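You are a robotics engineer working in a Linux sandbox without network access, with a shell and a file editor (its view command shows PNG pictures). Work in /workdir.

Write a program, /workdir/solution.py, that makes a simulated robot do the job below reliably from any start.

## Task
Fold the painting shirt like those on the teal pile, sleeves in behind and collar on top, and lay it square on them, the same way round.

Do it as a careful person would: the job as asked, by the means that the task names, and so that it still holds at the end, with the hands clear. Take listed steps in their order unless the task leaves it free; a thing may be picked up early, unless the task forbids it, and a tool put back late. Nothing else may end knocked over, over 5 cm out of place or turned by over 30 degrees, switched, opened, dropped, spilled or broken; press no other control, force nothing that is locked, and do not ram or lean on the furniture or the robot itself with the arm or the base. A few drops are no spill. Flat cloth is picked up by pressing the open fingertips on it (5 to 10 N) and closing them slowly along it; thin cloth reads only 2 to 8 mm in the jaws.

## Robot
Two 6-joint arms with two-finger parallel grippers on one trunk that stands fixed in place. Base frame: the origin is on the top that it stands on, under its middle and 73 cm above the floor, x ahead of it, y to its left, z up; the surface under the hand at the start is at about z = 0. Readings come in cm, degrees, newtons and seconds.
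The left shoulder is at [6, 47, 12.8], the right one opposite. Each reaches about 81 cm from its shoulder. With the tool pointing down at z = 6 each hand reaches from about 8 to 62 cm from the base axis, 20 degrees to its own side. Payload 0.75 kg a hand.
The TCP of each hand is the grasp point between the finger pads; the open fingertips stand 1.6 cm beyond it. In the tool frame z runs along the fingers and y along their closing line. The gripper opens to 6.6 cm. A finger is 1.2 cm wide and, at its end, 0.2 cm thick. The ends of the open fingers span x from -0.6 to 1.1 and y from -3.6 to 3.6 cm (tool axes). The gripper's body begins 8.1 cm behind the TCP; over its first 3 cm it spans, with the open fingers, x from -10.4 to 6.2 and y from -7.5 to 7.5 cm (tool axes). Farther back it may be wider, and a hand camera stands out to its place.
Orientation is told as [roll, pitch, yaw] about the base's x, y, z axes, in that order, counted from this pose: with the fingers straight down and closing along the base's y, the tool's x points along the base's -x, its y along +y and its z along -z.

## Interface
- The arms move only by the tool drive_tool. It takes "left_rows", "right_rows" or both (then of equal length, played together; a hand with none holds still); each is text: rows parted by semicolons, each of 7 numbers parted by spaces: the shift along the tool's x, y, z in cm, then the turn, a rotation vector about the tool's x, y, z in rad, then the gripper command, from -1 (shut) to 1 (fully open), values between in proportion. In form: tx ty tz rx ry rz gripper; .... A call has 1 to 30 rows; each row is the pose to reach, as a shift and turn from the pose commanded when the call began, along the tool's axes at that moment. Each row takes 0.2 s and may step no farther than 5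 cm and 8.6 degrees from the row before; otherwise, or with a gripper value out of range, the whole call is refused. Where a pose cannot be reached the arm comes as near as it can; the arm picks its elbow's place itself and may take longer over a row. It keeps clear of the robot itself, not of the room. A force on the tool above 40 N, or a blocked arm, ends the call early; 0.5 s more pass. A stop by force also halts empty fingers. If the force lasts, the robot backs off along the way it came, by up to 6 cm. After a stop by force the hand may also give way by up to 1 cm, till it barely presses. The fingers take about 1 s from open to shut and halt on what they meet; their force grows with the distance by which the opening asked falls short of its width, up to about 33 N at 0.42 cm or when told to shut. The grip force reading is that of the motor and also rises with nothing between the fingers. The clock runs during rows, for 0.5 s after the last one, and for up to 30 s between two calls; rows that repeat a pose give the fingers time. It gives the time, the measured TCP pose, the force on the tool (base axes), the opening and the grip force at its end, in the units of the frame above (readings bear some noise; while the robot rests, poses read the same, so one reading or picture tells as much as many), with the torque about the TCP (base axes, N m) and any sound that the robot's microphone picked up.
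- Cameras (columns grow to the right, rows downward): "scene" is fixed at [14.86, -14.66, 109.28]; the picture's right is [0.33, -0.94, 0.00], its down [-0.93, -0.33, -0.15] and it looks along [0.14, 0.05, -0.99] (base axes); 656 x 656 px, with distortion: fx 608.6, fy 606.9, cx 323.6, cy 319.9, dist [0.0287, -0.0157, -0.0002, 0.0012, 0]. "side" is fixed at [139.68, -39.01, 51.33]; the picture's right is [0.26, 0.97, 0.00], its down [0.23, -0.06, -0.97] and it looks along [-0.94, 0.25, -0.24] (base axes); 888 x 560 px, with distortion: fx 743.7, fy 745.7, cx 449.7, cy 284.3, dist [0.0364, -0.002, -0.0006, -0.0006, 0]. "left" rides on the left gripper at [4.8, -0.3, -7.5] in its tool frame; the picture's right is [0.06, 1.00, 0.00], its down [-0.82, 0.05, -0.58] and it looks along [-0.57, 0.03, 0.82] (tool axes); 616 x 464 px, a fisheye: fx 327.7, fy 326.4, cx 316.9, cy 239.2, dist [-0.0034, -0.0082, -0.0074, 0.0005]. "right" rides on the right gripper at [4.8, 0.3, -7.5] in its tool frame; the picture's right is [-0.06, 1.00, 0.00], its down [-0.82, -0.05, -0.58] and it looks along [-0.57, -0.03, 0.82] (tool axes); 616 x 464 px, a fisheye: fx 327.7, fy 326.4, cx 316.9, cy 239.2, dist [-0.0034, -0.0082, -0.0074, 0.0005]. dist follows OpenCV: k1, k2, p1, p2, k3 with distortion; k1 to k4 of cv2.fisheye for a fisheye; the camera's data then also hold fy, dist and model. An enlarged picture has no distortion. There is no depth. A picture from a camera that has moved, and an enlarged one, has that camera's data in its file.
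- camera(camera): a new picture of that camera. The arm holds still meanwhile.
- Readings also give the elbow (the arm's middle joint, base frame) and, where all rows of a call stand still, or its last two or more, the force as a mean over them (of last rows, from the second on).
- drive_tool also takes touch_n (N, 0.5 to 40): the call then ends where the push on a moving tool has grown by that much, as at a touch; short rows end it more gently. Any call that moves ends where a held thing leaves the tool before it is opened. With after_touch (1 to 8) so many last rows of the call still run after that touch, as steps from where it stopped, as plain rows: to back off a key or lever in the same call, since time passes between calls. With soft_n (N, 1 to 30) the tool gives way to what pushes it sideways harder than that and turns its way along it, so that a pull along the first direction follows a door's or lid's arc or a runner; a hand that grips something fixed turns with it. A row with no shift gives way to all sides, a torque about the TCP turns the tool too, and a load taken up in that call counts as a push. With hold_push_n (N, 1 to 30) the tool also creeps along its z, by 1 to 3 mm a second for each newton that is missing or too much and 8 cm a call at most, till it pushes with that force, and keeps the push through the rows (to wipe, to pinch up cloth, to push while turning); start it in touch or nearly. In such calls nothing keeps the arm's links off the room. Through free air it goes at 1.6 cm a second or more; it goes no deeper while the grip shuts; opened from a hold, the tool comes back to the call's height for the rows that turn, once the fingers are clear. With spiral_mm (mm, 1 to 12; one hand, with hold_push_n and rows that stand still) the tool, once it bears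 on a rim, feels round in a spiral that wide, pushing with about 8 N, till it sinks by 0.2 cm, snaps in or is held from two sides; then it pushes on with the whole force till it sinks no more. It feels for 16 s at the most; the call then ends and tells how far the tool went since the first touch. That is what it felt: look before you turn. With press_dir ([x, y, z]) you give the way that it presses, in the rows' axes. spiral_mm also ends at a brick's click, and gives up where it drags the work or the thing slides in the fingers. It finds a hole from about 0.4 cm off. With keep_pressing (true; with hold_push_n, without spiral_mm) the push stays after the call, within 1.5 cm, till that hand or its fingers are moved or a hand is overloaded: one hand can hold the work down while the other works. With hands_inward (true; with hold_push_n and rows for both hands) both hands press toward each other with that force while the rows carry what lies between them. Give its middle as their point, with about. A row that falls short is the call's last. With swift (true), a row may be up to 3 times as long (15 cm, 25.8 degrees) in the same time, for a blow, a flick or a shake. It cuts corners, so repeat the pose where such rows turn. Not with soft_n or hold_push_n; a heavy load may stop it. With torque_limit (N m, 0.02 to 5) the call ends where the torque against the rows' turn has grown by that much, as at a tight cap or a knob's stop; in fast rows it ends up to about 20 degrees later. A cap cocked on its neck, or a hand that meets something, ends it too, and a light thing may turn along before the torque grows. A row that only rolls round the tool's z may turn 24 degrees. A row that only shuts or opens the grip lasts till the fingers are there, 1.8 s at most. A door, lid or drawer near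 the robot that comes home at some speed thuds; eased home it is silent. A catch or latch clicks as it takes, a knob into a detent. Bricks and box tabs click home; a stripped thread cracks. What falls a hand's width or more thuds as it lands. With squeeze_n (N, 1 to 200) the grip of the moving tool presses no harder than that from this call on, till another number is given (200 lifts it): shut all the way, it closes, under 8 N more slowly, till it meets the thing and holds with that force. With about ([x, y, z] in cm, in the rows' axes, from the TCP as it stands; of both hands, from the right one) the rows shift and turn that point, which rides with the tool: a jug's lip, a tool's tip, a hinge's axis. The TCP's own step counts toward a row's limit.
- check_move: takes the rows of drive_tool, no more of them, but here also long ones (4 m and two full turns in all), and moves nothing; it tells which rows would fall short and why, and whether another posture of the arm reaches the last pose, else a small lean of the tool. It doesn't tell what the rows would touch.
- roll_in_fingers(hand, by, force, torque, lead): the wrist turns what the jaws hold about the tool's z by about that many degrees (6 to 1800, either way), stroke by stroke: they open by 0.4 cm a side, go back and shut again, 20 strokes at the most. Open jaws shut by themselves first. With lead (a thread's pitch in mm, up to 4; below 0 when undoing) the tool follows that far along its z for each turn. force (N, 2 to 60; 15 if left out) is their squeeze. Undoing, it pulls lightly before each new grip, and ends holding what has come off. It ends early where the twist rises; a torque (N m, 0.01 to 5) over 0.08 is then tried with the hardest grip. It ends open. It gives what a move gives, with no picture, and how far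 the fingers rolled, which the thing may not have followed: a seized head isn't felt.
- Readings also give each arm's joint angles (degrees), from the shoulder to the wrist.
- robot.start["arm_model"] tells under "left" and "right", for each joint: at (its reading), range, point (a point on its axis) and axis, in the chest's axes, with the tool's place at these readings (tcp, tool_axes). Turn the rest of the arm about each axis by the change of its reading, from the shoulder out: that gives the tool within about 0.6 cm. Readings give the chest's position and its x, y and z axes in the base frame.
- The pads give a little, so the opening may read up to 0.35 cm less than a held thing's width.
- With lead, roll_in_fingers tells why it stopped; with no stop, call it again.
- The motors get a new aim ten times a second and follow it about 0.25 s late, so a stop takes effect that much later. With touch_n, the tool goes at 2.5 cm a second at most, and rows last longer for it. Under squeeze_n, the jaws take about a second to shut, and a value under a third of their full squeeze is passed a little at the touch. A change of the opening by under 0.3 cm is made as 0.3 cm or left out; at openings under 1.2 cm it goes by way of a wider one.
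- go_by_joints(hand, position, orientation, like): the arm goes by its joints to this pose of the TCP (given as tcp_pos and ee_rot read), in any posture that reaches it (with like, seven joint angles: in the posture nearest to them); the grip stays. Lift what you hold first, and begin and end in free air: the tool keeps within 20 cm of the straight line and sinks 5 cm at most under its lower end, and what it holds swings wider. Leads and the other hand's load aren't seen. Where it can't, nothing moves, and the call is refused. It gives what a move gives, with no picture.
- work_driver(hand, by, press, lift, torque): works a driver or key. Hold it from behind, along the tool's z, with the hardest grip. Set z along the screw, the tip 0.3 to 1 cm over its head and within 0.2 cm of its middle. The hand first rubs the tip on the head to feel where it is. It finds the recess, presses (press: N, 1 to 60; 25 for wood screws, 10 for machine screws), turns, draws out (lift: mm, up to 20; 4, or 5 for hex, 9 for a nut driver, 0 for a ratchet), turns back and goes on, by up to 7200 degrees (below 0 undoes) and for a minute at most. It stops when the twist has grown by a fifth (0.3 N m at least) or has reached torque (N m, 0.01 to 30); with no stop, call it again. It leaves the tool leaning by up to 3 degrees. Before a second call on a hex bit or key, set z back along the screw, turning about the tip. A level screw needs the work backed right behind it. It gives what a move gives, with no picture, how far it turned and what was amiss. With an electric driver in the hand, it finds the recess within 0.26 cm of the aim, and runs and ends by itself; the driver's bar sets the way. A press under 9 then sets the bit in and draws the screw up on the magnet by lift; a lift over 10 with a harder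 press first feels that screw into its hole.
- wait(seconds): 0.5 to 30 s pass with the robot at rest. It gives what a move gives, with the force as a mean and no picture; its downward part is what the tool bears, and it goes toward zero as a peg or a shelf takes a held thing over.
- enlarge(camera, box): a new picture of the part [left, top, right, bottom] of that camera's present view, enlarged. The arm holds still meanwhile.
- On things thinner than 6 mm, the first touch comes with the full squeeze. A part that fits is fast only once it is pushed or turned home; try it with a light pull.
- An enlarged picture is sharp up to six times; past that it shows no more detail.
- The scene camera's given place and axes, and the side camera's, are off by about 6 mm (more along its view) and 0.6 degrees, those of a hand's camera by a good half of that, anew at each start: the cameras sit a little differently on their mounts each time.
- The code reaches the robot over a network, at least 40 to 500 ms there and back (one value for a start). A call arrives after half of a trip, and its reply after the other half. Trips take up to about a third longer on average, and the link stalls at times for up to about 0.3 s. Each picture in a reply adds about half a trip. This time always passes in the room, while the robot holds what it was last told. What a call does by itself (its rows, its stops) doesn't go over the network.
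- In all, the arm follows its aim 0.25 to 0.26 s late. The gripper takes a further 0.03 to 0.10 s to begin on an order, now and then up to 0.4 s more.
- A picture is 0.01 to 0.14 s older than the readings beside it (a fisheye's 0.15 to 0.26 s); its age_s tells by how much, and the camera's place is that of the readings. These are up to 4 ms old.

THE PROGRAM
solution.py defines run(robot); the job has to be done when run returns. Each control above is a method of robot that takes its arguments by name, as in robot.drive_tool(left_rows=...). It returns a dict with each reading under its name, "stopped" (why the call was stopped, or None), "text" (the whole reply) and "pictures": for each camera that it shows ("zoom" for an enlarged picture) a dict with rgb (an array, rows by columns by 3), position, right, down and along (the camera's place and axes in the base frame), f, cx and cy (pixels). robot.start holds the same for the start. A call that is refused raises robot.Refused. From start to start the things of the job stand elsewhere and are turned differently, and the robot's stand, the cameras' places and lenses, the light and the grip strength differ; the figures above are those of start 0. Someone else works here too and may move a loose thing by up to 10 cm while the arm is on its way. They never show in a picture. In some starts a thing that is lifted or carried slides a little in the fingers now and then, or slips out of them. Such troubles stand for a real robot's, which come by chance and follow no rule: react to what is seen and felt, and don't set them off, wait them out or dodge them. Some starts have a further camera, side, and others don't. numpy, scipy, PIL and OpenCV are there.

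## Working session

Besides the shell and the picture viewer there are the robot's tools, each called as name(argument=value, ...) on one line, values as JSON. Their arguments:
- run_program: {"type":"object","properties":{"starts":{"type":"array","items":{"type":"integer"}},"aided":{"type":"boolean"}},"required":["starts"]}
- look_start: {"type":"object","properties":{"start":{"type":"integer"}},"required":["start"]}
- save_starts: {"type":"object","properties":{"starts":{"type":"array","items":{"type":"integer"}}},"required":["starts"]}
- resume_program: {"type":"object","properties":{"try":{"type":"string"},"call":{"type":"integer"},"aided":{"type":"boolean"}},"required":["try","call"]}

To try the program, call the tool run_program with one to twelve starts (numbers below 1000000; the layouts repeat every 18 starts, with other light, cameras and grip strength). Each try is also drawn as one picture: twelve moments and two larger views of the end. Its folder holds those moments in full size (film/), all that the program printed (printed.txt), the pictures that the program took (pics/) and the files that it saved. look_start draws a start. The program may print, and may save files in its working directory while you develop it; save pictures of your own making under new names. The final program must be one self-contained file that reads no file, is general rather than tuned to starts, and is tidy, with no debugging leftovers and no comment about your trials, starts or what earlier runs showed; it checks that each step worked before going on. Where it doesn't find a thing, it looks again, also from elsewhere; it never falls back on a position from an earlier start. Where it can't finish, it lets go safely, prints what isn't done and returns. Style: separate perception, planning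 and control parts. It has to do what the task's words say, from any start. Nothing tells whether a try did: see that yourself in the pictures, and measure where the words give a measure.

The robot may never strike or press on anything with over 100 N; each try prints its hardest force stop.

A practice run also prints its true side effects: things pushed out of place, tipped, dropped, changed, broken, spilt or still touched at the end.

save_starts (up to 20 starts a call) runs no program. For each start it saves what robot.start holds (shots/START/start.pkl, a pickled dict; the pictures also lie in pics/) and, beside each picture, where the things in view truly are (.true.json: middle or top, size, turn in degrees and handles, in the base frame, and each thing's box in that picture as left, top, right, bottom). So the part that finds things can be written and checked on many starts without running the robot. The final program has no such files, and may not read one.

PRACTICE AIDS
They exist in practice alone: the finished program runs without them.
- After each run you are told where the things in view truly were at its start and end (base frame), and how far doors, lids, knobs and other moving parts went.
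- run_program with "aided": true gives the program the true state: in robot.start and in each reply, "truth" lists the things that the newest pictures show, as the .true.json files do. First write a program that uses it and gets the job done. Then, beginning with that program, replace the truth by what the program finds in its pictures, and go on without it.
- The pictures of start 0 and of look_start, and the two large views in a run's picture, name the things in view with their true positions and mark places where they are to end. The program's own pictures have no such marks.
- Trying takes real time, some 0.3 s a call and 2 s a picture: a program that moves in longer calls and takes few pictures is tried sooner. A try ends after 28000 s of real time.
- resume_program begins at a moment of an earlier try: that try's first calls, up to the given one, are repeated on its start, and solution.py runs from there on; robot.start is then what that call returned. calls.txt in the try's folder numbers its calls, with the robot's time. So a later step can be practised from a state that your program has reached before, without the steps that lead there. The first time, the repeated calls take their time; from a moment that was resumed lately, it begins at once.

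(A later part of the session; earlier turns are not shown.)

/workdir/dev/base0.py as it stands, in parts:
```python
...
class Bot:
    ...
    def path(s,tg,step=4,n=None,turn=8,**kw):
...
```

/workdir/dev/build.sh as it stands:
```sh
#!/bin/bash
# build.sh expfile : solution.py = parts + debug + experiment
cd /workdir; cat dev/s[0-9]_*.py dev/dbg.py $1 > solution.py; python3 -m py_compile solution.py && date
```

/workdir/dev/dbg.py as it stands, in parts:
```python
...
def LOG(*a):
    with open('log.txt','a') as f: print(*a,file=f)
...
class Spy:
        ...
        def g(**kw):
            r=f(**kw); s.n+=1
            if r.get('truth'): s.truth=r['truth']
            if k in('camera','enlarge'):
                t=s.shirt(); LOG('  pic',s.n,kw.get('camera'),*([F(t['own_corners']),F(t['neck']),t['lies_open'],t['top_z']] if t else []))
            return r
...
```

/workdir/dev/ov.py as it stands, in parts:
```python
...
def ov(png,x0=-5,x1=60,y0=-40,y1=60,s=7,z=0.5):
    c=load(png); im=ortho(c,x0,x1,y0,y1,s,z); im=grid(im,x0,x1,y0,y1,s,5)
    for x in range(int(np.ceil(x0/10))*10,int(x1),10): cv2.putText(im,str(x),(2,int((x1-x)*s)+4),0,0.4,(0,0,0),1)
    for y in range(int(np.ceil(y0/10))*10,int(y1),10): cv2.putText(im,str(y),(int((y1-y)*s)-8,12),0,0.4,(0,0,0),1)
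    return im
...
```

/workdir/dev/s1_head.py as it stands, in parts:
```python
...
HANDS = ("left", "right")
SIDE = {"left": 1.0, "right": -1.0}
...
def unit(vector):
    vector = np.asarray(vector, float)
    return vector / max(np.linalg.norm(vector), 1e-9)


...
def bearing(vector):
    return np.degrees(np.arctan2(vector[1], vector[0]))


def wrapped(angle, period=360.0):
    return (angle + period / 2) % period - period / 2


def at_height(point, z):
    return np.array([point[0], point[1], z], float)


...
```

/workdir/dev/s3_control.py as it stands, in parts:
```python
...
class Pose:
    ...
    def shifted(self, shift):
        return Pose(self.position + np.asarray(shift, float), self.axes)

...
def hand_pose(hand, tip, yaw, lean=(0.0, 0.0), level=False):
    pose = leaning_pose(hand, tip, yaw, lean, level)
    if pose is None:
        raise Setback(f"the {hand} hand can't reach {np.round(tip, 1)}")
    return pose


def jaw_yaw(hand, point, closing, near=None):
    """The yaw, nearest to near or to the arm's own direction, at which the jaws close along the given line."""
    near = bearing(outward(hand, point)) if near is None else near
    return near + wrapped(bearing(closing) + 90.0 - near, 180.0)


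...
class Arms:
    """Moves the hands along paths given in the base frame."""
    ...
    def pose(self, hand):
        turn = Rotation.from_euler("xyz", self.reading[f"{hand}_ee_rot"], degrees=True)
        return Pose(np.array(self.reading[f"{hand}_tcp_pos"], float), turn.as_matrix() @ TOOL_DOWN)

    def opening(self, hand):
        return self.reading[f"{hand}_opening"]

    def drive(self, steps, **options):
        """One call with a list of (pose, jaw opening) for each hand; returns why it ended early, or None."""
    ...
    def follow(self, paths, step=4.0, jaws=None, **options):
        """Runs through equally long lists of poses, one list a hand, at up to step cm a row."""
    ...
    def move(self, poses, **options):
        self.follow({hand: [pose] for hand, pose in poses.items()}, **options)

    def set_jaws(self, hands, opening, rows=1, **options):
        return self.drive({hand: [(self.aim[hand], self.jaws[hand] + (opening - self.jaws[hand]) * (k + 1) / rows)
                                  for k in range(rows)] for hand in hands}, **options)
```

View /workdir/start0/pics/000_scene.png

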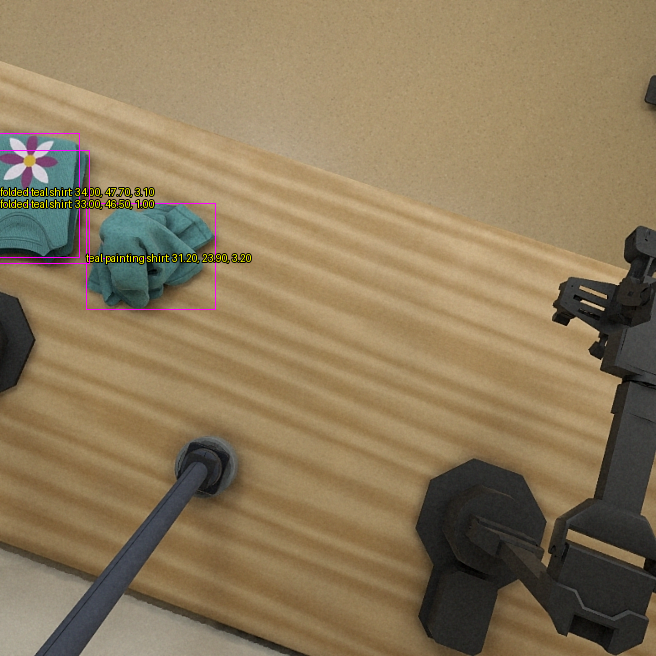

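```bash
cd /workdir && cat dev/ov.py dev/geo.py dev/mont.py dev/base0.py && ls runs/012_start0 runs/012_start0/* && cat runs/012_start0/calls.txt
```

```text
import sys; sys.path.insert(0,'/workdir/dev')
from geo import *; from mont import mont
def ov(png,x0=-5,x1=60,y0=-40,y1=60,s=7,z=0.5):
    c=load(png); im=ortho(c,x0,x1,y0,y1,s,z); im=grid(im,x0,x1,y0,y1,s,5)
    for x in range(int(np.ceil(x0/10))*10,int(x1),10): cv2.putText(im,str(x),(2,int((x1-x)*s)+4),0,0.4,(0,0,0),1)
    for y in range(int(np.ceil(y0/10))*10,int(y1),10): cv2.putText(im,str(y),(int((y1-y)*s)-8,12),0,0.4,(0,0,0),1)
    return im
def auto(run,n,skip=0):
    import glob
    fs=[f for f in sorted(glob.glob(run+'/pics/*.png')) if '/000_' not in f]
    fs=fs[-n-skip:len(fs)-skip]; ims=[]
    for f in fs:
        c=load(f)
        if c['along'][2]<-0.9 and c['position'][2]>80: ims.append(ov(f,0,56,-35,55,7))
        else: ims.append(cv2.resize(cv2.imread(f),(int(392*c['rgb'].shape[1]/c['rgb'].shape[0]),392),interpolation=cv2.INTER_AREA))
    return mont(ims,2 if len(ims)<5 else 3,None,[f[-14:-4] for f in fs])
if __name__=='__main__':
    import glob,os
    if sys.argv[1].isdigit(): cv2.imwrite('/workdir/dev/m1.png',auto(os.environ.get('R') or sorted(glob.glob('/workdir/runs/*'))[-1],int(sys.argv[1]),int(sys.argv[2]) if len(sys.argv)>2 else 0))
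    else: cv2.imwrite('/workdir/dev/m1.png',mont([ov(f) for f in sys.argv[1:]],2))
import numpy as np, cv2, pickle, json
def project(c,P):
    P=np.asarray(P,float)-np.asarray(c['position'])
    x=P@np.asarray(c['right']);y=P@np.asarray(c['down']);z=P@np.asarray(c['along'])
    d=c.get('dist'); fy=c.get('fy',c['f'])
    if c.get('model')=='fisheye':
        r=np.hypot(x,y)+1e-9; t=np.arctan2(r,z); t2=t*t
        td=t*(1+t2*(d[0]+t2*(d[1]+t2*(d[2]+t2*d[3]))))
        u,v=x/r*td,y/r*td; ok=t<1.15
    else:
        ok=z>1; z=np.where(ok,z,1); u,v=x/z,y/z
        if d is not None:
            r2=u*u+v*v; ok=ok&(r2<2); k=1+r2*(d[0]+r2*(d[1]+r2*d[4]))
            u,v=u*k+2*d[2]*u*v+d[3]*(r2+2*u*u), v*k+d[2]*(r2+2*v*v)+2*d[3]*u*v
    return np.where(ok,c['f']*u+c['cx'],-1e4),np.where(ok,fy*v+c['cy'],-1e4)
def ortho(c,x0=-20,x1=80,y0=-80,y1=80,s=4,z=0):
    xs=x1-(np.arange(int((x1-x0)*s))+.5)/s; ys=y1-(np.arange(int((y1-y0)*s))+.5)/s
    X,Y=np.meshgrid(xs,ys,indexing='ij')
    u,v=project(c,np.stack([X,Y,np.full_like(X,z)],-1))
    return cv2.remap(np.ascontiguousarray(c['rgb'][...,::-1]),u.astype('f4'),v.astype('f4'),cv2.INTER_LINEAR)
def grid(im,x0=-20,x1=80,y0=-80,y1=80,s=4,step=10):
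    im=im.copy()
    for x in range(int(np.ceil(x0/step))*step,int(x1)+1,step):
        for y in range(int(np.ceil(y0/step))*step,int(y1)+1,step):
            cv2.circle(im,(int((y1-y)*s),int((x1-x)*s)),1 if (x and y) else 2,(255,0,0),-1)
    return im
def load(png):
    c=json.load(open(png[:-4]+'.json')); c['rgb']=cv2.imread(png)[...,::-1].copy(); return c
import sys,cv2,numpy as np
def mont(ims,cols,w=None,labels=None):
    out=[]
    for i,im in enumerate(ims):
        if isinstance(im,str): im=cv2.imread(im)
        if w: im=cv2.resize(im,(w,int(im.shape[0]*w/im.shape[1])),interpolation=cv2.INTER_AREA)
        im=im.copy()
        if labels: cv2.putText(im,str(labels[i]),(4,16),0,0.5,(0,0,255),2)
        out.append(im)
    H=max(i.shape[0] for i in out);W=max(i.shape[1] for i in out)
    rows=(len(out)+cols-1)//cols
    M=np.zeros((rows*H,cols*W,3),np.uint8)
    for i,im in enumerate(out):
        M[i//cols*H:i//cols*H+im.shape[0],i%cols*W:i%cols*W+im.shape[1]]=im
    return M
if __name__=='__main__':
    import os
    fs=sys.argv[4:]
    cv2.imwrite(sys.argv[1],mont(fs,int(sys.argv[2]),int(sys.argv[3]),['/'.join(f.split('/')[-3:])[-30:] for f in fs]))
import time, numpy as np, cv2
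from scipy.spatial.transform import Rotation as Rot
R0=np.diag([-1.,1,-1])
def ori(rpy): return Rot.from_euler('xyz',rpy,degrees=True).as_matrix()@R0
SH={'left':np.array([6,47,12.8]),'right':np.array([6,-47,12.8])}
def azim(hand,p):
    d=np.array(p[:2])-SH[hand][:2]; return np.degrees(np.arctan2(d[1],d[0]))
def down(hand,p,yaw=None,tilt=0,tdir=None):
    a=np.radians(azim(hand,p) if tdir is None else tdir)
    if yaw is None: yaw=azim(hand,p)
    return Rot.from_rotvec(np.radians(tilt)*np.array([np.sin(a),-np.cos(a),0])).as_matrix()@ori([0,0,yaw])
class Bot:
    def __init__(s,robot):
        s.r=robot; s.last=robot.start; s.t0=time.time(); s.truth=s.last.get('truth')
        if 'time' not in s.last: s.last=robot.wait(seconds=0.5)
        s.g={h:(s.last[h+'_opening']/3.3-1 if s.last[h+'_opening']>1.5 else -1) for h in SH}
    def pose(s,h): return np.array(s.last[h+'_tcp_pos']),ori(s.last[h+'_ee_rot'])
    def log(s,tag,hs=SH):
        l=s.last
        print(tag,'t',l['time'],'real %.0f'%(time.time()-s.t0),l['stopped'] or '',*[(h[0],l[h+'_tcp_pos'],l[h+'_ee_rot'],l[h+'_contact_force'],l[h+'_opening']) for h in hs])
    def shirt(s):
        for t in s.truth or []:
            if 'painting' in t['name']: return t
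    def move(s,step=4,n=None,**kw):
        tg={h:kw.pop(h) for h in SH if h in kw}
        s.path({h:[v] for h,v in tg.items()},step=step,n=n,**kw)
    def path(s,tg,step=4,n=None,turn=8,**kw):
        K=len(next(iter(tg.values())))
        cur={h:s.pose(h) for h in tg}; seq={h:[] for h in tg}; start=dict(cur)
        for k in range(K):
            N=n or 1; d={}
            for h in tg:
                p,R=tg[h][k]; p0,Rc=cur[h]
                if R is None: R=Rc
                d[h]=(np.array(p,float)-p0,Rot.from_matrix(Rc.T@R).as_rotvec())
                N=max(N,int(np.ceil(np.linalg.norm(d[h][0])/step)),int(np.ceil(np.degrees(np.linalg.norm(d[h][1]))/turn)))
            for h in tg:
                p0,Rc=cur[h]
                for j in range(1,N+1): seq[h].append((p0+d[h][0]*j/N,Rc@Rot.from_rotvec(d[h][1]*j/N).as_matrix()))
                cur[h]=seq[h][-1]
        L=len(seq[h])
        for a in range(0,L,30):
            rows={}
            for h in tg:
                p0,Rc=start[h]
                rows[h+'_rows']=';'.join(' '.join('%.4f'%v for v in [*(Rc.T@(p-p0)),*Rot.from_matrix(Rc.T@R).as_rotvec(),s.g[h]]) for p,R in seq[h][a:a+30])
                start[h]=seq[h][min(a+29,L-1)]
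            s.last=s.r.drive_tool(**rows,**kw); s.log('move',tg)
            if s.last['stopped']: break
            if 'touch_n' not in kw and max(np.linalg.norm(s.pose(h)[0]-start[h][0]) for h in tg)>4:
                print('SHORT',[l for l in s.last['text'].split('\n') if not l.startswith(('left_','right_','chest','time'))]); raise Exception('short')
    def grip(s,hs,g,n=1,**kw):
        if isinstance(hs,str): hs=[hs]
        rows={h+'_rows':';'.join('0 0 0 0 0 0 %.3f'%(s.g[h]+(g-s.g[h])*k/n) for k in range(1,n+1)) for h in hs}
        for h in hs: s.g[h]=g
        s.last=s.r.drive_tool(**rows,**kw); s.log('grip',hs)
    def cam(s,c):
        r=s.r.camera(camera=c); s.truth=r.get('truth'); t=s.shirt()
        if t: print('  cam',c,t['own_corners'],t['neck'],t['lies_open'],t['top_z'],{k:v for k,v in t.items() if k not in('name','centre','corners','top_z','own_corners','lies_open','neck')})
        return r['pictures'][c]
    def zoom(s,c,box):
        r=s.r.enlarge(camera=c,box=[int(b) for b in box]); return r['pictures']['zoom']
    def pinch(s,tg,opening=6.6,z=3.0,push=6,hover=9):
        for h in tg: s.g[h]=opening/3.3-1
        s.move(**{h:([p[0],p[1],hover],R) for h,(p,R) in tg.items()})
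        s.move(**{h:([p[0],p[1],z],R) for h,(p,R) in tg.items()},step=3)
        s.grip(list(tg),opening/3.3-1,4,hold_push_n=push)
        s.grip(list(tg),-1,6,hold_push_n=push)
        if s.last['stopped']: s.grip(list(tg),-1,2)
def yawof(hand,p,d):
    y=np.degrees(np.arctan2(d[1],d[0])); a=azim(hand,p)
    return a+(y-a+90)%180-90
def ik(hand,p,R):
    w=np.array(p,float)-20.0*R[:,2]-SH[hand]; r=np.hypot(w[0],w[1]); d=np.hypot(r,w[2])
    if d>60.3: return None
    az=np.arctan2(w[1],w[0]); a=np.arctan2(r,w[2])
    up=a-np.arccos((d*d+30.6**2-900)/(2*d*30.6)); fo=a+np.arccos((d*d-30.6**2+900)/(2*d*30))
    F=Rot.from_euler('ZY',[az,fo]).as_matrix(); z=F.T@R[:,2]
    return d,np.degrees([az,up-0.197,fo-up+0.197,np.arctan2(z[1],z[0]),np.arccos(z[2])])
def air(hand,p,yaw,tilt=0):
    for t in range(int(tilt),125,2):
        R=down(hand,p,yaw,t); k=ik(hand,p,R)
        if k and k[0]<56+t/30: return (p,R)
    raise Exception('unreachable %s %s'%(hand,p))
LR=(('left',1),('right',-1))
def park(b,z=15):
    b.path({h:[air(h,list(b.pose(h)[0][:2])+[max(z,b.pose(h)[0][2])],Rot.from_matrix(b.pose(h)[1]@R0).as_euler('zyx',degrees=True)[0]),air(h,[32,s*45,25],0)] for h,s in LR})
runs/012_start0/calls.txt
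runs/012_start0/film.png
runs/012_start0/printed.txt
runs/012_start0/solution.py

runs/012_start0:
calls.txt
film
film.png
pics
printed.txt
solution.py

runs/012_start0/film:
00_18s.png
01_18s.png
02_23s.png
03_23s.png
04_31s.png
05_31s.png
06_37s.png
07_37s.png
08_45s.png
09_45s.png
10_47s.png
11_47s.png

runs/012_start0/pics:
023_side.json
023_side.png
026_side.json
026_side.png
030_side.json
030_side.png
031_zoom.json
031_zoom.png
1 2.7 s drive_tool
2 4.0 s drive_tool
3 5.5 s drive_tool
4 8.4 s drive_tool
5 11.7 s drive_tool
6 13.3 s drive_tool
7 17.5 s drive_tool
8 17.8 s camera
9 18.3 s camera
10 21.2 s drive_tool
11 22.9 s drive_tool
12 24.5 s drive_tool
13 27.1 s drive_tool
14 31.3 s drive_tool
15 31.6 s camera
16 37.0 s drive_tool
17 37.3 s camera
18 39.0 s drive_tool
19 45.4 s drive_tool
20 45.8 s camera
21 46.3 s enlarge
```

```bash
cd /workdir && R=runs/012_start0 python3 dev/ov.py 6; cat shots/0/pics/000_scene.true.json | head -c 2500
```

```text
{"time_s": 0.0, "things": [{"name": "teal painting shirt", "centre": [31.2, 23.9, 3.2], "corners": [[41.8, 21.7, 0.2], [22.1, 32.0, 0.4], [20.2, 26.7, 0.4], [38.4, 13.4, 0.8]], "top_z": 11.1, "own_corners": [[23.6, 21.7, 0.1], [30.5, 24.1, 0.1], [38.2, 15.3, 0.1], [24.2, 30.2, 0.1]], "lies_open": 0.2, "neck": [39.9, 23.5, 0.5], "box": [86, 203, 215, 309]}, {"name": "folded teal shirt", "centre": [34.0, 47.7, 3.1], "size": [18.9, 22.9, 2.1], "yaw": 104.0, "tilt": 0, "foot_top_z": [2.1, 4.2], "box": [-17, 133, 79, 257]}, {"name": "folded teal shirt", "centre": [33.0, 46.5, 1.0], "size": [18.9, 22.9, 2.1], "yaw": 101.0, "tilt": 0, "foot_top_z": [-0.2, 2.2], "box": [-10, 150, 89, 263]}]}
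```

```bash
cd /workdir && python3 dev/mont.py dev/m2.png 2 640 runs/012_start0/pics/023_side.png runs/012_start0/pics/026_side.png runs/012_start0/pics/030_side.png runs/012_start0/pics/031_zoom.png; tail -n 60 runs/012_start0/solution.py | tail -n 22; tail -n 25 runs/011_start0/solution.py
```

```text
    w=np.array(p,float)-20.0*R[:,2]-SH[hand]; r=np.hypot(w[0],w[1]); d=np.hypot(r,w[2])
    if d>60.3: return None
    az=np.arctan2(w[1],w[0]); a=np.arctan2(r,w[2])
    up=a-np.arccos((d*d+30.6**2-900)/(2*d*30.6)); fo=a+np.arccos((d*d-30.6**2+900)/(2*d*30))
    F=Rot.from_euler('ZY',[az,fo]).as_matrix(); z=F.T@R[:,2]
    return d,np.degrees([az,up-0.197,fo-up+0.197,np.arctan2(z[1],z[0]),np.arccos(z[2])])
def air(hand,p,yaw,tilt=0):
    for t in range(int(tilt),125,2):
        R=down(hand,p,yaw,t); k=ik(hand,p,R)
        if k and k[0]<56+t/30: return (p,R)
    raise Exception('unreachable %s %s'%(hand,p))
LR=(('left',1),('right',-1))
def park(b,z=15):
    b.path({h:[air(h,list(b.pose(h)[0][:2])+[max(z,b.pose(h)[0][2])],Rot.from_matrix(b.pose(h)[1]@R0).as_euler('zyx',degrees=True)[0]),air(h,[32,s*45,25],0)] for h,s in LR})
def run(robot):
    b=Bot(robot); b.log('start')
    P=[(49,41),(47,34),(39,27),(30,18),(22,9),(15.5,3)]
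    b.path({h:[air(h,[x,s*15.9,z],-90*s) for x,z in P] for h,s in LR},step=3)
    b.cam('side')
    b.grip(['left','right'],-0.2)
    b.path({h:[([10,s*18,2.8],down(h,[0,0],-90*s,20,180)),([11,s*20,12],None),air(h,[32,s*45,25],0)] for h,s in LR},step=2)
    b.cam('side');b.zoom('scene',[70,100,460,490])
    return d,np.degrees([az,up-0.197,fo-up+0.197,np.arctan2(z[1],z[0]),np.arccos(z[2])])
def air(hand,p,yaw,tilt=0):
    for t in range(int(tilt),125,2):
        R=down(hand,p,yaw,t); k=ik(hand,p,R)
        if k and k[0]<56+t/30: return (p,R)
    raise Exception('unreachable %s %s'%(hand,p))
LR=(('left',1),('right',-1))
def park(b,z=15):
    b.path({h:[air(h,list(b.pose(h)[0][:2])+[max(z,b.pose(h)[0][2])],Rot.from_matrix(b.pose(h)[1]@R0).as_euler('zyx',degrees=True)[0]),air(h,[32,s*45,25],0)] for h,s in LR})
def run(robot):
    b=Bot(robot); b.log('start')
    tg={}
    for h,q,e in (('left',np.array([36.9,17.5]),[-0.56,0.83]),('right',np.array([32.8,-11.8]),[0.62,0.79])):
        tg[h]=(q,down(h,q,yawof(h,q,e),0))
    b.pinch(tg,opening=5,hover=12)
    P=[(36,20),(40,38),(44,46)]
    b.path({h:[air(h,[x,s*15.8,z],-90*s) for x,z in P] for h,s in LR},step=3)
    b.cam('side')
    P=[(49,41),(47,34),(39,27),(30,18)]
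    Q=[(21,9,25),(15,4,40)]
    b.path({h:[air(h,[x,s*15.6,z],-90*s) for x,z in P]+[([x,s*15.6,z],Rot.from_rotvec([-s*0.3,0,0]).as_matrix()@down(h,[x,0],-90*s,t,0)) for x,z,t in Q] for h,s in LR},step=3)
    b.cam('side')
    b.grip(['left','right'],-0.2)
    b.path({h:[([11,s*18,4],None),([11,s*22,12],None),air(h,[32,s*45,25],0)] for h,s in LR})
    b.cam('side');b.zoom('scene',[70,100,460,490])
```

View /workdir/dev/m2.png

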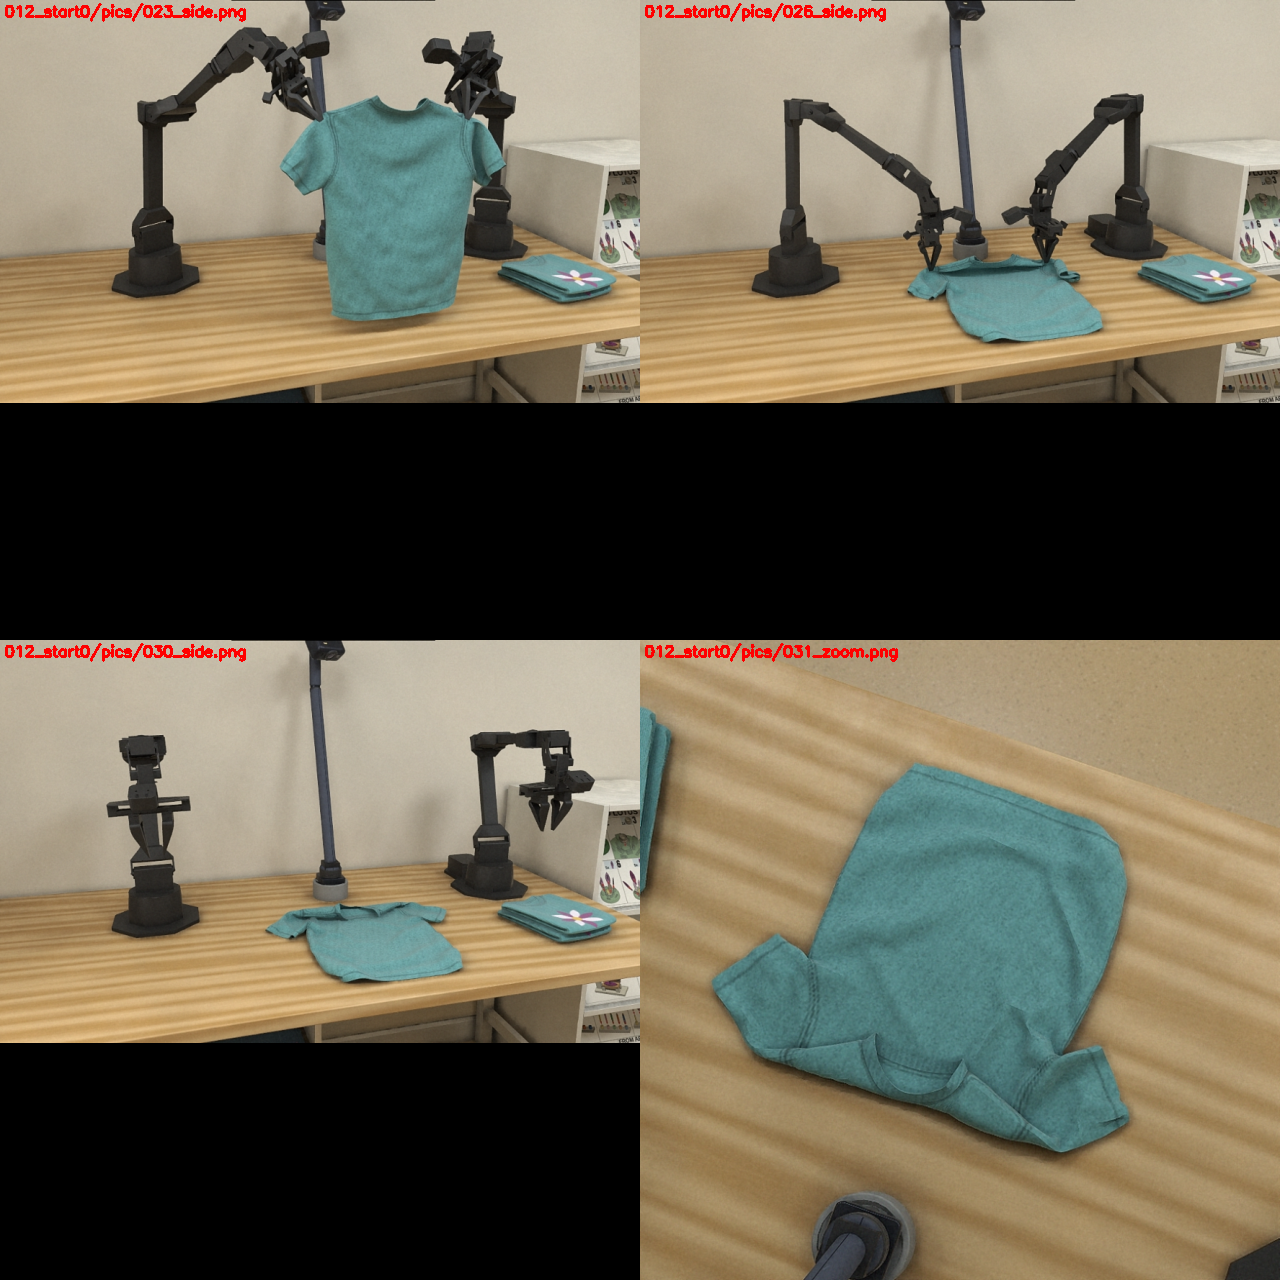

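```bash
cd /workdir && python3 - <<'E'
import sys; sys.path.insert(0,'dev')
from ov import *
cv2.imwrite('dev/m1.png',ov('runs/012_start0/pics/031_zoom.png',4,58,-32,32,12))
E
cat runs/012_start0/printed.txt | tail -n 8 | cut -c1-400; grep -n "grip" runs/011_start0/printed.txt | cut -c1-300
```

```text
start t 31.6 real 0  ('l', [44.67, 14.97, 43.44], [39.8, -27.6, -100.3], [2.9, -2.9, -0.6], 0.28) ('r', [44.86, -14.83, 43.05], [-38.8, -27.2, 99.8], [0.0, 1.1, -5.3], 0.2)
move t 37.0 real 30  ('l', [16.68, 15.19, 4.32], [2.3, -1.9, -89.7], [0.5, -2.6, 2.9], 0.28) ('r', [16.83, -15.14, 4.45], [-2.6, -2.3, 90.0], [-0.4, 2.6, 2.8], 0.2)
  cam side [[48.4, 12.0, 0.2], [46.3, -11.3, 0.1], [22.0, -20.6, 1.1], [25.4, 17.7, 3.7]] [19.5, 1.0, 4.8] 0.78 6.5 {}
grip t 39.0 real 39  ('l', [16.57, 15.34, 4.06], [2.2, -1.6, -89.8], [0.1, -1.0, 3.7], 2.68) ('r', [16.7, -15.33, 4.21], [-2.6, -2.1, 90.1], [-0.3, 1.2, 3.5], 2.6)
move t 45.4 real 58  ('l', [31.8, 44.96, 24.62], [-0.3, 0.4, -0.3], [-5.5, -0.2, -4.5], 2.68) ('r', [31.67, -44.92, 24.66], [0.2, 0.3, 0.3], [-6.1, -0.4, -5.0], 2.6)
  cam side [[48.4, 12.0, 0.2], [46.3, -11.3, 0.1], [20.6, -20.7, 0.6], [19.3, 25.1, 0.8]] [19.8, 1.5, 0.6] 0.84 4.3 {}
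4:grip t 24.5 real 14  ('l', [37.39, 17.06, 2.23], [0.6, -0.6, -56.2], [0.1, -0.3, 3.6], 5.0) ('r', [33.1, -11.47, 2.14], [-0.2, -0.2, 52.4], [1.0, 1.0, 2.3], 5.0)
5:grip t 27.1 real 30  ('l', [37.26, 16.92, 1.93], [0.1, -0.9, -56.6], [-3.3, 1.9, 10.7], 0.28) ('r', [33.13, -11.14, 1.58], [0.1, -1.1, 52.6], [0.0, 0.0, 13.9], 0.2)
```

View /workdir/dev/m1.png

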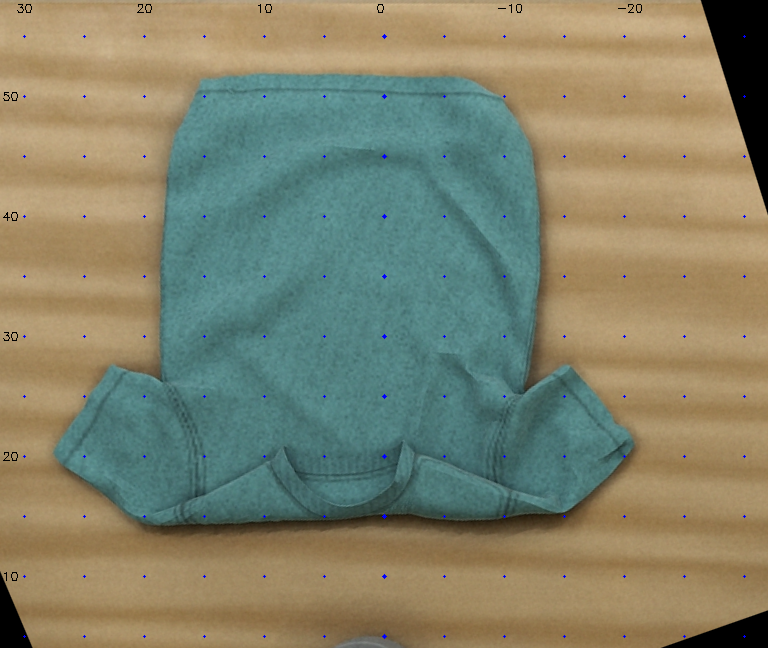

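```bash
cd /workdir && cat >> dev/dbg.py <<'E'
def park(A,z=14):
    A.follow({h:[Pose(at_height(A.aim[h].position,max(z,A.aim[h].position[2])),A.aim[h].axes),hand_pose(h,[32,SIDE[h]*45,24],0)] for h in HANDS})
def snap(robot,c=(30,3),r=190):
    sc=robot.camera(camera='scene')['pictures']['scene'] if 'scene' not in robot.start.get('pictures',{}) else robot.start['pictures']['scene']
    d=at_height(c,0)-sc['position']; u=sc['f']*(d@sc['right'])/(d@sc['along'])+sc['cx']; v=sc['f']*(d@sc['down'])/(d@sc['along'])+sc['cy']
    u=np.clip(u,r+1,655-r); v=np.clip(v,r+1,655-r)
    robot.enlarge(camera='scene',box=[int(u-r),int(v-r),int(u+r),int(v+r)])
def xpinch(A,tg,opening=5.0,depth=1.5,hover=4.0,z0=0.0,rows=4):
    # tg: hand -> pose with the tip on the surface
    A.follow({h:[p.shifted([0,0,hover+6]),p.shifted([0,0,hover])] for h,p in tg.items()},jaws=opening)
    A.follow({h:[p.shifted([0,0,0.3]),p.shifted([0,0,-depth])] for h,p in tg.items()},step=2)
    A.set_jaws(list(tg),0.0,rows)
    if max(A.opening(h) for h in tg)>1.6: A.set_jaws(list(tg),0.0,1)
def run(robot):
    import traceback
    robot=Spy(robot)
    try: experiment(robot,Arms(robot))
    except Exception as e:
        LOG(traceback.format_exc()); print('EXC',repr(e)[:200])
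E
cat > dev/exp.py <<'E'
def experiment(robot,A):
    def both(x,z,lean,w=15.6): return {h:hand_pose(h,[x,SIDE[h]*w,z],-90*SIDE[h],[lean,0]) for h in HANDS}
    def path(P): 
        ps=[both(*p) for p in P]; return {h:[p[h] for p in ps] for h in HANDS}
    A.follow(path([(52,41,50),(58,40,85)]),step=3)
    robot.camera(camera='side')
    A.follow(path([(58,37,80),(50,33,80),(36,21,70),(28,12,40)]),step=3)
    robot.camera(camera='side')
    A.follow(path([(22,6,15),(15.5,1.5,0)]),step=3)
    A.set_jaws(HANDS,2.6,2)
    A.follow({h:[hand_pose(h,[12,SIDE[h]*18,1.5],-90*SIDE[h],[-15,0])] for h in HANDS},step=2)
    park(A); robot.camera(camera='side'); snap(robot)
E
dev/build.sh dev/exp.py
```

```text
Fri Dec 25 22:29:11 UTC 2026
```

resume_program(try="011_start0", call=15, aided=true)

```text
start 0: the program ran to its end; ended at 50 s after 11 calls; force stops 0; side effects: none; picture: runs/015_start0/film.png
truly, at the start (base frame, cm): teal painting shirt middle [31.2, 23.9, 3.2], its own corners (two of the hem, then the upper outer ends) [[23.6, 21.7, 0.1], [30.5, 24.1, 0.1], [38.2, 15.3, 0.1], [24.2, 30.2, 0.1]], the middle of its top edge [39.9, 23.5, 0.5], 20% lying open; folded teal shirt middle [34.0, 47.7, 3.1], turned 104.0 degrees; folded teal shirt middle [33.0, 46.5, 1.0], turned 101.0 degrees
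truly, at the end (base frame, cm): teal painting shirt middle [30.2, 1.3, 0.5], its own corners (two of the hem, then the upper outer ends) [[50.2, 14.5, 0.2], [52.0, -13.3, 0.2], [21.6, -19.6, 1.2], [21.9, 24.1, 0.4]], the middle of its top edge [11.3, 1.3, 0.2], 94% lying open; folded teal shirt middle [34.0, 47.7, 3.1], turned 104.0 degrees; folded teal shirt middle [33.0, 46.5, 1.0], turned 101.0 degrees
```

```bash
cd /workdir && cat > dev/v.sh <<'E'
#!/bin/bash
# v.sh N : log tail + montage of last N pictures of latest run
cd /workdir; R=${R:-$(ls -d runs/* | tail -n1)}; echo $R; [ -z "$Q" ] && cut -c1-200 $R/log.txt | tail -n ${L:-14}; R=$R python3 dev/ov.py $@; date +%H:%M
E
chmod +x dev/v.sh; python3 - <<'E'
import re
s=open('/workdir/dev/ov.py').read()
s=s.replace("if '/000_' not in f]","if '/000_' not in f]\n    fs=[f for i,f in enumerate(fs) if not ('scene' in f and i+1<len(fs) and 'zoom' in fs[i+1])]")
s=s.replace("ov(f,0,56,-35,55,7)","ov(f,*eval(os.environ.get('B','(2,58,-32,36,7)')))").replace("import glob\n","import glob,os\n")
s=s.replace("else: ims.append(cv2.resize(cv2.imread(f),(int(392*c['rgb'].shape[1]/c['rgb'].shape[0]),392),interpolation=cv2.INTER_AREA))","elif 'side' in f: ims.append(cv2.imread(f)[30:480,210:800] if 0 else cv2.resize(cv2.imread(f)[20:500,200:783],(476,392),interpolation=cv2.INTER_AREA))\n        else: ims.append(cv2.resize(cv2.imread(f),(476,int(476*c['rgb'].shape[0]/c['rgb'].shape[1])),interpolation=cv2.INTER_AREA)[:392])")
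open('/workdir/dev/ov.py','w').write(s)
E
dev/v.sh 4
```

```text
runs/015_start0
  drive t34.4 r12 n8  l tip[57.1,15.4,42.3] err[-0.9,-0.1,2.3] F[-0.0,-5.0,2.0] o0.28 r tip[57.1,-15.5,42.7] err[-0.9,0.1,2.6] F[-1.0,5.0,3.0] o0.20 
  pic 2 side [[54.6,15.1,6.3],[54.5,-11.2,5.7],[57.5,-22.4,35.2],[59.9,20.1,35.2]] [55.1,0.0,45.0] 0.14 47.2
  drive t38.6 r29 n15  l tip[28.8,15.2,12.7] err[0.7,-0.4,0.7] F[2.0,-10.0,-1.0] o0.28 r tip[28.8,-15.2,13.0] err[0.8,0.4,1.0] F[1.0,9.0,-0.0] o0.20 
  pic 4 side [[54.5,14.4,0.2],[55.4,-11.5,0.2],[26.5,-20.8,5.0],[28.6,22.3,5.7]] [29.7,0.4,16.1] 0.65 17.6
  drive t41.4 r43 n7  l tip[16.8,15.0,2.8] err[1.2,-0.6,1.2] F[2.0,-3.0,3.0] o0.26 r tip[17.1,-14.8,2.9] err[1.5,0.7,1.4] F[0.0,3.0,3.0] o0.20 
  drive t43.0 r48 n2  l tip[16.7,15.0,2.6] err[1.1,-0.5,1.1] F[-0.0,2.0,3.0] o2.56 r tip[16.8,-14.9,2.7] err[1.2,0.7,1.2] F[1.0,-1.0,3.0] o2.60 
  drive t44.4 r51 n2  l tip[13.0,17.5,1.5] err[1.0,-0.4,-0.0] F[2.0,-7.0,-4.0] o2.56 r tip[13.2,-17.4,1.6] err[1.2,0.5,0.1] F[2.0,7.0,-4.0] o2.60 
  drive t48.2 r57 n15  l tip[31.7,44.9,24.4] err[-0.3,-0.0,0.4] F[-5.0,1.0,-5.0] o2.56 r tip[31.9,-45.0,24.4] err[-0.2,-0.1,0.4] F[-5.0,-0.0,-6.0] o2.60 
  pic 9 side [[50.2,14.5,0.2],[52.0,-13.3,0.2],[21.6,-19.6,1.2],[21.9,24.1,0.4]] [11.3,1.3,0.2] 0.94 2.7
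  pic 10 scene [[50.2,14.5,0.2],[52.0,-13.3,0.2],[21.6,-19.6,1.2],[21.9,24.1,0.4]] [11.3,1.3,0.2] 0.94 2.7
  pic 11 scene [[50.2,14.5,0.2],[52.0,-13.3,0.2],[21.6,-19.6,1.2],[21.9,24.1,0.4]] [11.3,1.3,0.2] 0.94 2.7
22:30
```

View /workdir/dev/m1.png

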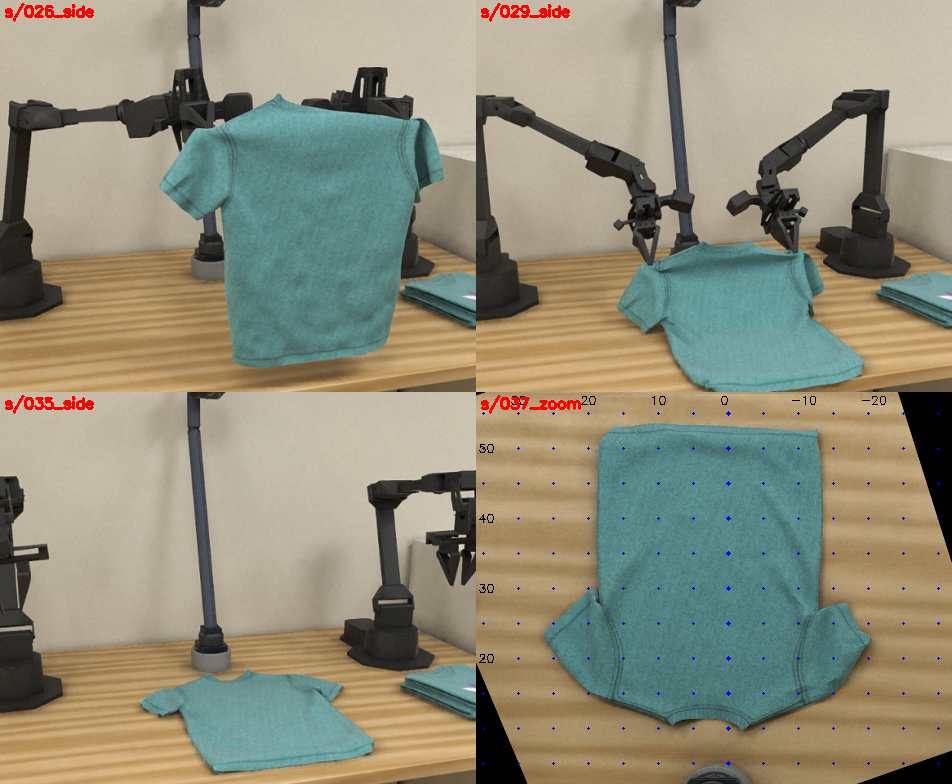

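```bash
cd /workdir; tail -n 4 runs/015_start0/calls.txt; cat >> dev/dbg.py <<'E'
def xfold(A,h,edge,out,y_fold,inside=2.5,opening=4.0,scoop=True,zend=1.2,depth=1.5):
    edge=np.array(edge,float); out=unit(out); g=edge-inside*out; c=g+out*opening/2
    yaw=jaw_yaw(h,c,out); p=hand_pose(h,at_height(c,0),yaw,level=True)
    A.follow({h:[p.shifted([0,0,10]),p.shifted([0,0,3])]},jaws=opening)
    e=(p.tip-A.pose(h).tip)*[1,1,0]; p=p.shifted(0.8*e)
    A.follow({h:[p.shifted([0,0,0.3]),p.shifted([0,0,-depth])]},step=2)
    n=4; s=at_height(-out*opening/2*scoop,0)
    A.drive({h:[(A.aim[h].shifted(s*min(1,(k+1.5)/n)),opening*(1-(k+1)/n)) for k in range(n)]})
    st=g if scoop else c
    en=np.array([g[0],2*y_fold-g[1]]); r=abs(g[1]-y_fold); sg=np.sign(g[1]-y_fold)
    turn=-2*wrapped(bearing(out)-90,180)
    P=[]
    for t in (0.12,0.3,0.5,0.7,0.88,1.0):
        q=st+(en-st)*t; z=zend*t+r*0.85*np.sin(np.pi*t)**0.8 if t<1 else zend
        P.append(hand_pose(h,at_height(q,z),yaw+turn*t))
    A.follow({h:P},step=2.5)
    A.set_jaws([h],2.5,2)
    A.follow({h:[A.aim[h].shifted([0,-sg*1.5,2]),A.aim[h].shifted([0,-sg*1.5,9])]},step=3)
E
cat > dev/exp.py <<'E'
def experiment(robot,A):
    def home(h): A.move({h:hand_pose(h,[32,SIDE[h]*45,24],0)})
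    xfold(A,'left',(24.8,22.2),(1,1),10.3); home('left'); snap(robot)
    xfold(A,'left',(49.5,16.5),(0,1),10.3); home('left'); snap(robot)
    xfold(A,'right',(24.2,-20.7),(.58,-.81),-8.7,scoop=False); home('right'); snap(robot)
    xfold(A,'right',(50,-15.0),(0,-1),-8.7,scoop=False); home('right'); snap(robot)
E
dev/build.sh dev/exp.py
```

```text
23 48.2 s drive_tool
24 48.5 s camera
25 49.0 s camera
26 49.4 s enlarge
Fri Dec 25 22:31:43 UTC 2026
```

resume_program(try="015_start0", call=23, aided=true)

```text
start 0: the program ran to its end; ended at 53 s after 2 calls; force stops 1, the hardest at 47 N; side effects: smock is still touched; picture: runs/016_start0/film.png
truly, at the start (base frame, cm): teal painting shirt middle [31.2, 23.9, 3.2], its own corners (two of the hem, then the upper outer ends) [[23.6, 21.7, 0.1], [30.5, 24.1, 0.1], [38.2, 15.3, 0.1], [24.2, 30.2, 0.1]], the middle of its top edge [39.9, 23.5, 0.5], 20% lying open; folded teal shirt middle [34.0, 47.7, 3.1], turned 104.0 degrees; folded teal shirt middle [33.0, 46.5, 1.0], turned 101.0 degrees
truly, at the end (base frame, cm): teal painting shirt middle [30.2, 1.2, 0.5], its own corners (two of the hem, then the upper outer ends) [[50.2, 14.5, 0.2], [52.0, -13.3, 0.2], [21.6, -19.6, 1.2], [22.2, 23.7, 0.4]], the middle of its top edge [11.3, 1.3, 0.2], 94% lying open; folded teal shirt middle [33.0, 46.5, 1.0], turned 101.0 degrees; folded teal shirt middle [34.0, 47.7, 3.1], turned 104.0 degrees
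EXC Setback('stopped in row 3 (left hand): the force on the tool passed its limit at 47 N (the readings are from after the stop); the commanded pose is now the measured one')
```

```bash
cd /workdir && L=60 dev/v.sh 4 | grep -v pic | cut -c1-110
```

```text
runs/016_start0
  drive t51.0 r49 n10  l tip[25.2,22.1,3.6] err[0.7,0.3,0.6] F[1.0,-1.0,3.0] o3.96 
  drive t52.8 r52 n3  l tip[25.0,21.4,0.4] err[1.1,-0.2,1.9] F[-1.0,1.0,3.0] o3.96 stopped in row 3 (left hand
Traceback (most recent call last):
  File "solution.py", line 246, in run
    try: experiment(robot,Arms(robot))
         ~~~~~~~~~~^^^^^^^^^^^^^^^^^^^
  File "solution.py", line 269, in experiment
    xfold(A,'left',(24.8,22.2),(1,1),10.3); home('left'); snap(robot)
    ~~~~~^^^^^^^^^^^^^^^^^^^^^^^^^^^^^^^^^
  File "solution.py", line 254, in xfold
    A.follow({h:[p.shifted([0,0,0.3]),p.shifted([0,0,-depth])]},step=2)
    ~~~~~~~~^^^^^^^^^^^^^^^^^^^^^^^^^^^^^^^^^^^^^^^^^^^^^^^^^^^^^^^^^^^
  File "solution.py", line 193, in follow
    raise Setback(trouble)
<run_path>.Setback: stopped in row 3 (left hand): the force on the tool passed its limit at 47 N (the readings

22:33Traceback (most recent call last):
  File "/workdir/dev/ov.py", line 21, in <module>
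    if sys.argv[1].isdigit(): cv2.imwrite('/workdir/dev/m1.png',auto(os.environ.get('R') or sorted(glob.glob('/workdir/runs/*'))[-1],int(sys.argv[1]),int(sys.argv[2]) if len(sys.argv)>2 else 0))
                                                                ~~~~^^^^^^^^^^^^^^^^^^^^^^^^^^^^^^^^^^^^^^^^^^^^^^^^^^^^^^^^^^^^^^^^^^^^^^^^^^^^^^^^^^^^^^^^^^^^^^^^^^^^^^^^^^^^^^^^^^^^^^^^^^^^^
  File "/workdir/dev/ov.py", line 18, in auto
    return mont(ims,2 if len(ims)<5 else 3,None,[f[-14:-4] for f in fs])
  File "/workdir/dev/mont.py", line 10, in mont
    H=max(i.shape[0] for i in out);W=max(i.shape[1] for i in out)
ValueError: max() iterable argument is empty
```

View /workdir/dev/m1.png

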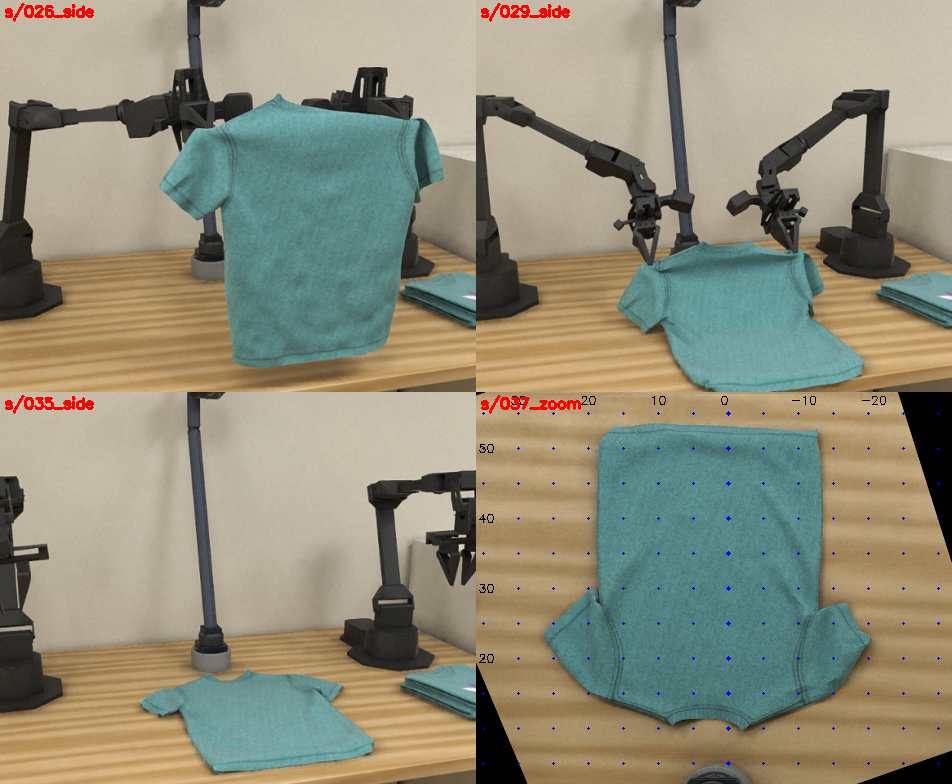

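```bash
cd /workdir && sed -i 's/A.follow({h:\[p.shifted(\[0,0,0.3\]),p.shifted(\[0,0,-depth\])\]},step=2)/A.follow({h:[p.shifted([0,0,z]) for z in (1.5,*np.arange(0.6,-depth-0.01,-0.52))]},step=2)/; s/A.follow({h:\[p.shifted(\[0,0,0.3\]),p.shifted(\[0,0,-depth\])\] for h,p in tg.items()},step=2)/A.follow({h:[p.shifted([0,0,z]) for z in (1.5,*np.arange(0.6,-depth-0.01,-0.52))] for h,p in tg.items()},step=2)/' dev/dbg.py; dev/build.sh dev/exp.py
```

```text
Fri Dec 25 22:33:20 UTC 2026
```

resume_program(try="015_start0", call=23, aided=true)

```text
start 0: the program ran to its end; ended at 54 s after 2 calls; force stops 1, the hardest at 42 N; side effects: smock is still touched; picture: runs/017_start0/film.png
truly, at the start (base frame, cm): teal painting shirt middle [31.2, 23.9, 3.2], its own corners (two of the hem, then the upper outer ends) [[23.6, 21.7, 0.1], [30.5, 24.1, 0.1], [38.2, 15.3, 0.1], [24.2, 30.2, 0.1]], the middle of its top edge [39.9, 23.5, 0.5], 20% lying open; folded teal shirt middle [34.0, 47.7, 3.1], turned 104.0 degrees; folded teal shirt middle [33.0, 46.5, 1.0], turned 101.0 degrees
truly, at the end (base frame, cm): teal painting shirt middle [30.2, 1.2, 0.5], its own corners (two of the hem, then the upper outer ends) [[50.2, 14.5, 0.2], [52.0, -13.3, 0.2], [21.6, -19.6, 1.2], [22.4, 23.6, 0.5]], the middle of its top edge [11.3, 1.3, 0.2], 94% lying open; folded teal shirt middle [33.0, 46.5, 1.0], turned 101.0 degrees; folded teal shirt middle [34.0, 47.7, 3.1], turned 104.0 degrees
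EXC Setback('stopped in row 6 (left hand): the force on the tool passed its limit at 42 N (the readings are from after the stop); the commanded pose is now the measured one')
```

```bash
cd /workdir && L=60 dev/v.sh 4 | grep -v pic | cut -c1-110 | head -n 18
```

```text
runs/017_start0
  drive t51.0 r6 n10  l tip[25.2,22.1,3.6] err[0.7,0.3,0.6] F[1.0,-1.0,3.0] o3.96 
  drive t53.4 r11 n6  l tip[25.0,21.3,0.4] err[1.1,-0.3,1.9] F[0.0,-0.0,7.0] o3.96 stopped in row 6 (left hand
Traceback (most recent call last):
  File "solution.py", line 246, in run
    try: experiment(robot,Arms(robot))
         ~~~~~~~~~~^^^^^^^^^^^^^^^^^^^
  File "solution.py", line 269, in experiment
    xfold(A,'left',(24.8,22.2),(1,1),10.3); home('left'); snap(robot)
    ~~~~~^^^^^^^^^^^^^^^^^^^^^^^^^^^^^^^^^
  File "solution.py", line 254, in xfold
    A.follow({h:[p.shifted([0,0,z]) for z in (1.5,*np.arange(0.6,-depth-0.01,-0.52))]},step=2)
    ~~~~~~~~^^^^^^^^^^^^^^^^^^^^^^^^^^^^^^^^^^^^^^^^^^^^^^^^^^^^^^^^^^^^^^^^^^^^^^^^^^^^^^^^^^
  File "solution.py", line 193, in follow
    raise Setback(trouble)
<run_path>.Setback: stopped in row 6 (left hand): the force on the tool passed its limit at 42 N (the readings

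22:34Traceback (most recent call last):
  File "/workdir/dev/ov.py", line 21, in <module>
    if sys.argv[1].isdigit(): cv2.imwrite('/workdir/dev/m1.png',auto(os.environ.get('R') or sorted(glob.glob('/workdir/runs/*'))[-1],int(sys.argv[1]),int(sys.argv[2]) if len(sys.argv)>2 else 0))
                                                                ~~~~^^^^^^^^^^^^^^^^^^^^^^^^^^^^^^^^^^^^^^^^^^^^^^^^^^^^^^^^^^^^^^^^^^^^^^^^^^^^^^^^^^^^^^^^^^^^^^^^^^^^^^^^^^^^^^^^^^^^^^^^^^^^^
  File "/workdir/dev/ov.py", line 18, in auto
    return mont(ims,2 if len(ims)<5 else 3,None,[f[-14:-4] for f in fs])
  File "/workdir/dev/mont.py", line 10, in mont
    H=max(i.shape[0] for i in out);W=max(i.shape[1] for i in out)
ValueError: max() iterable argument is empty
```

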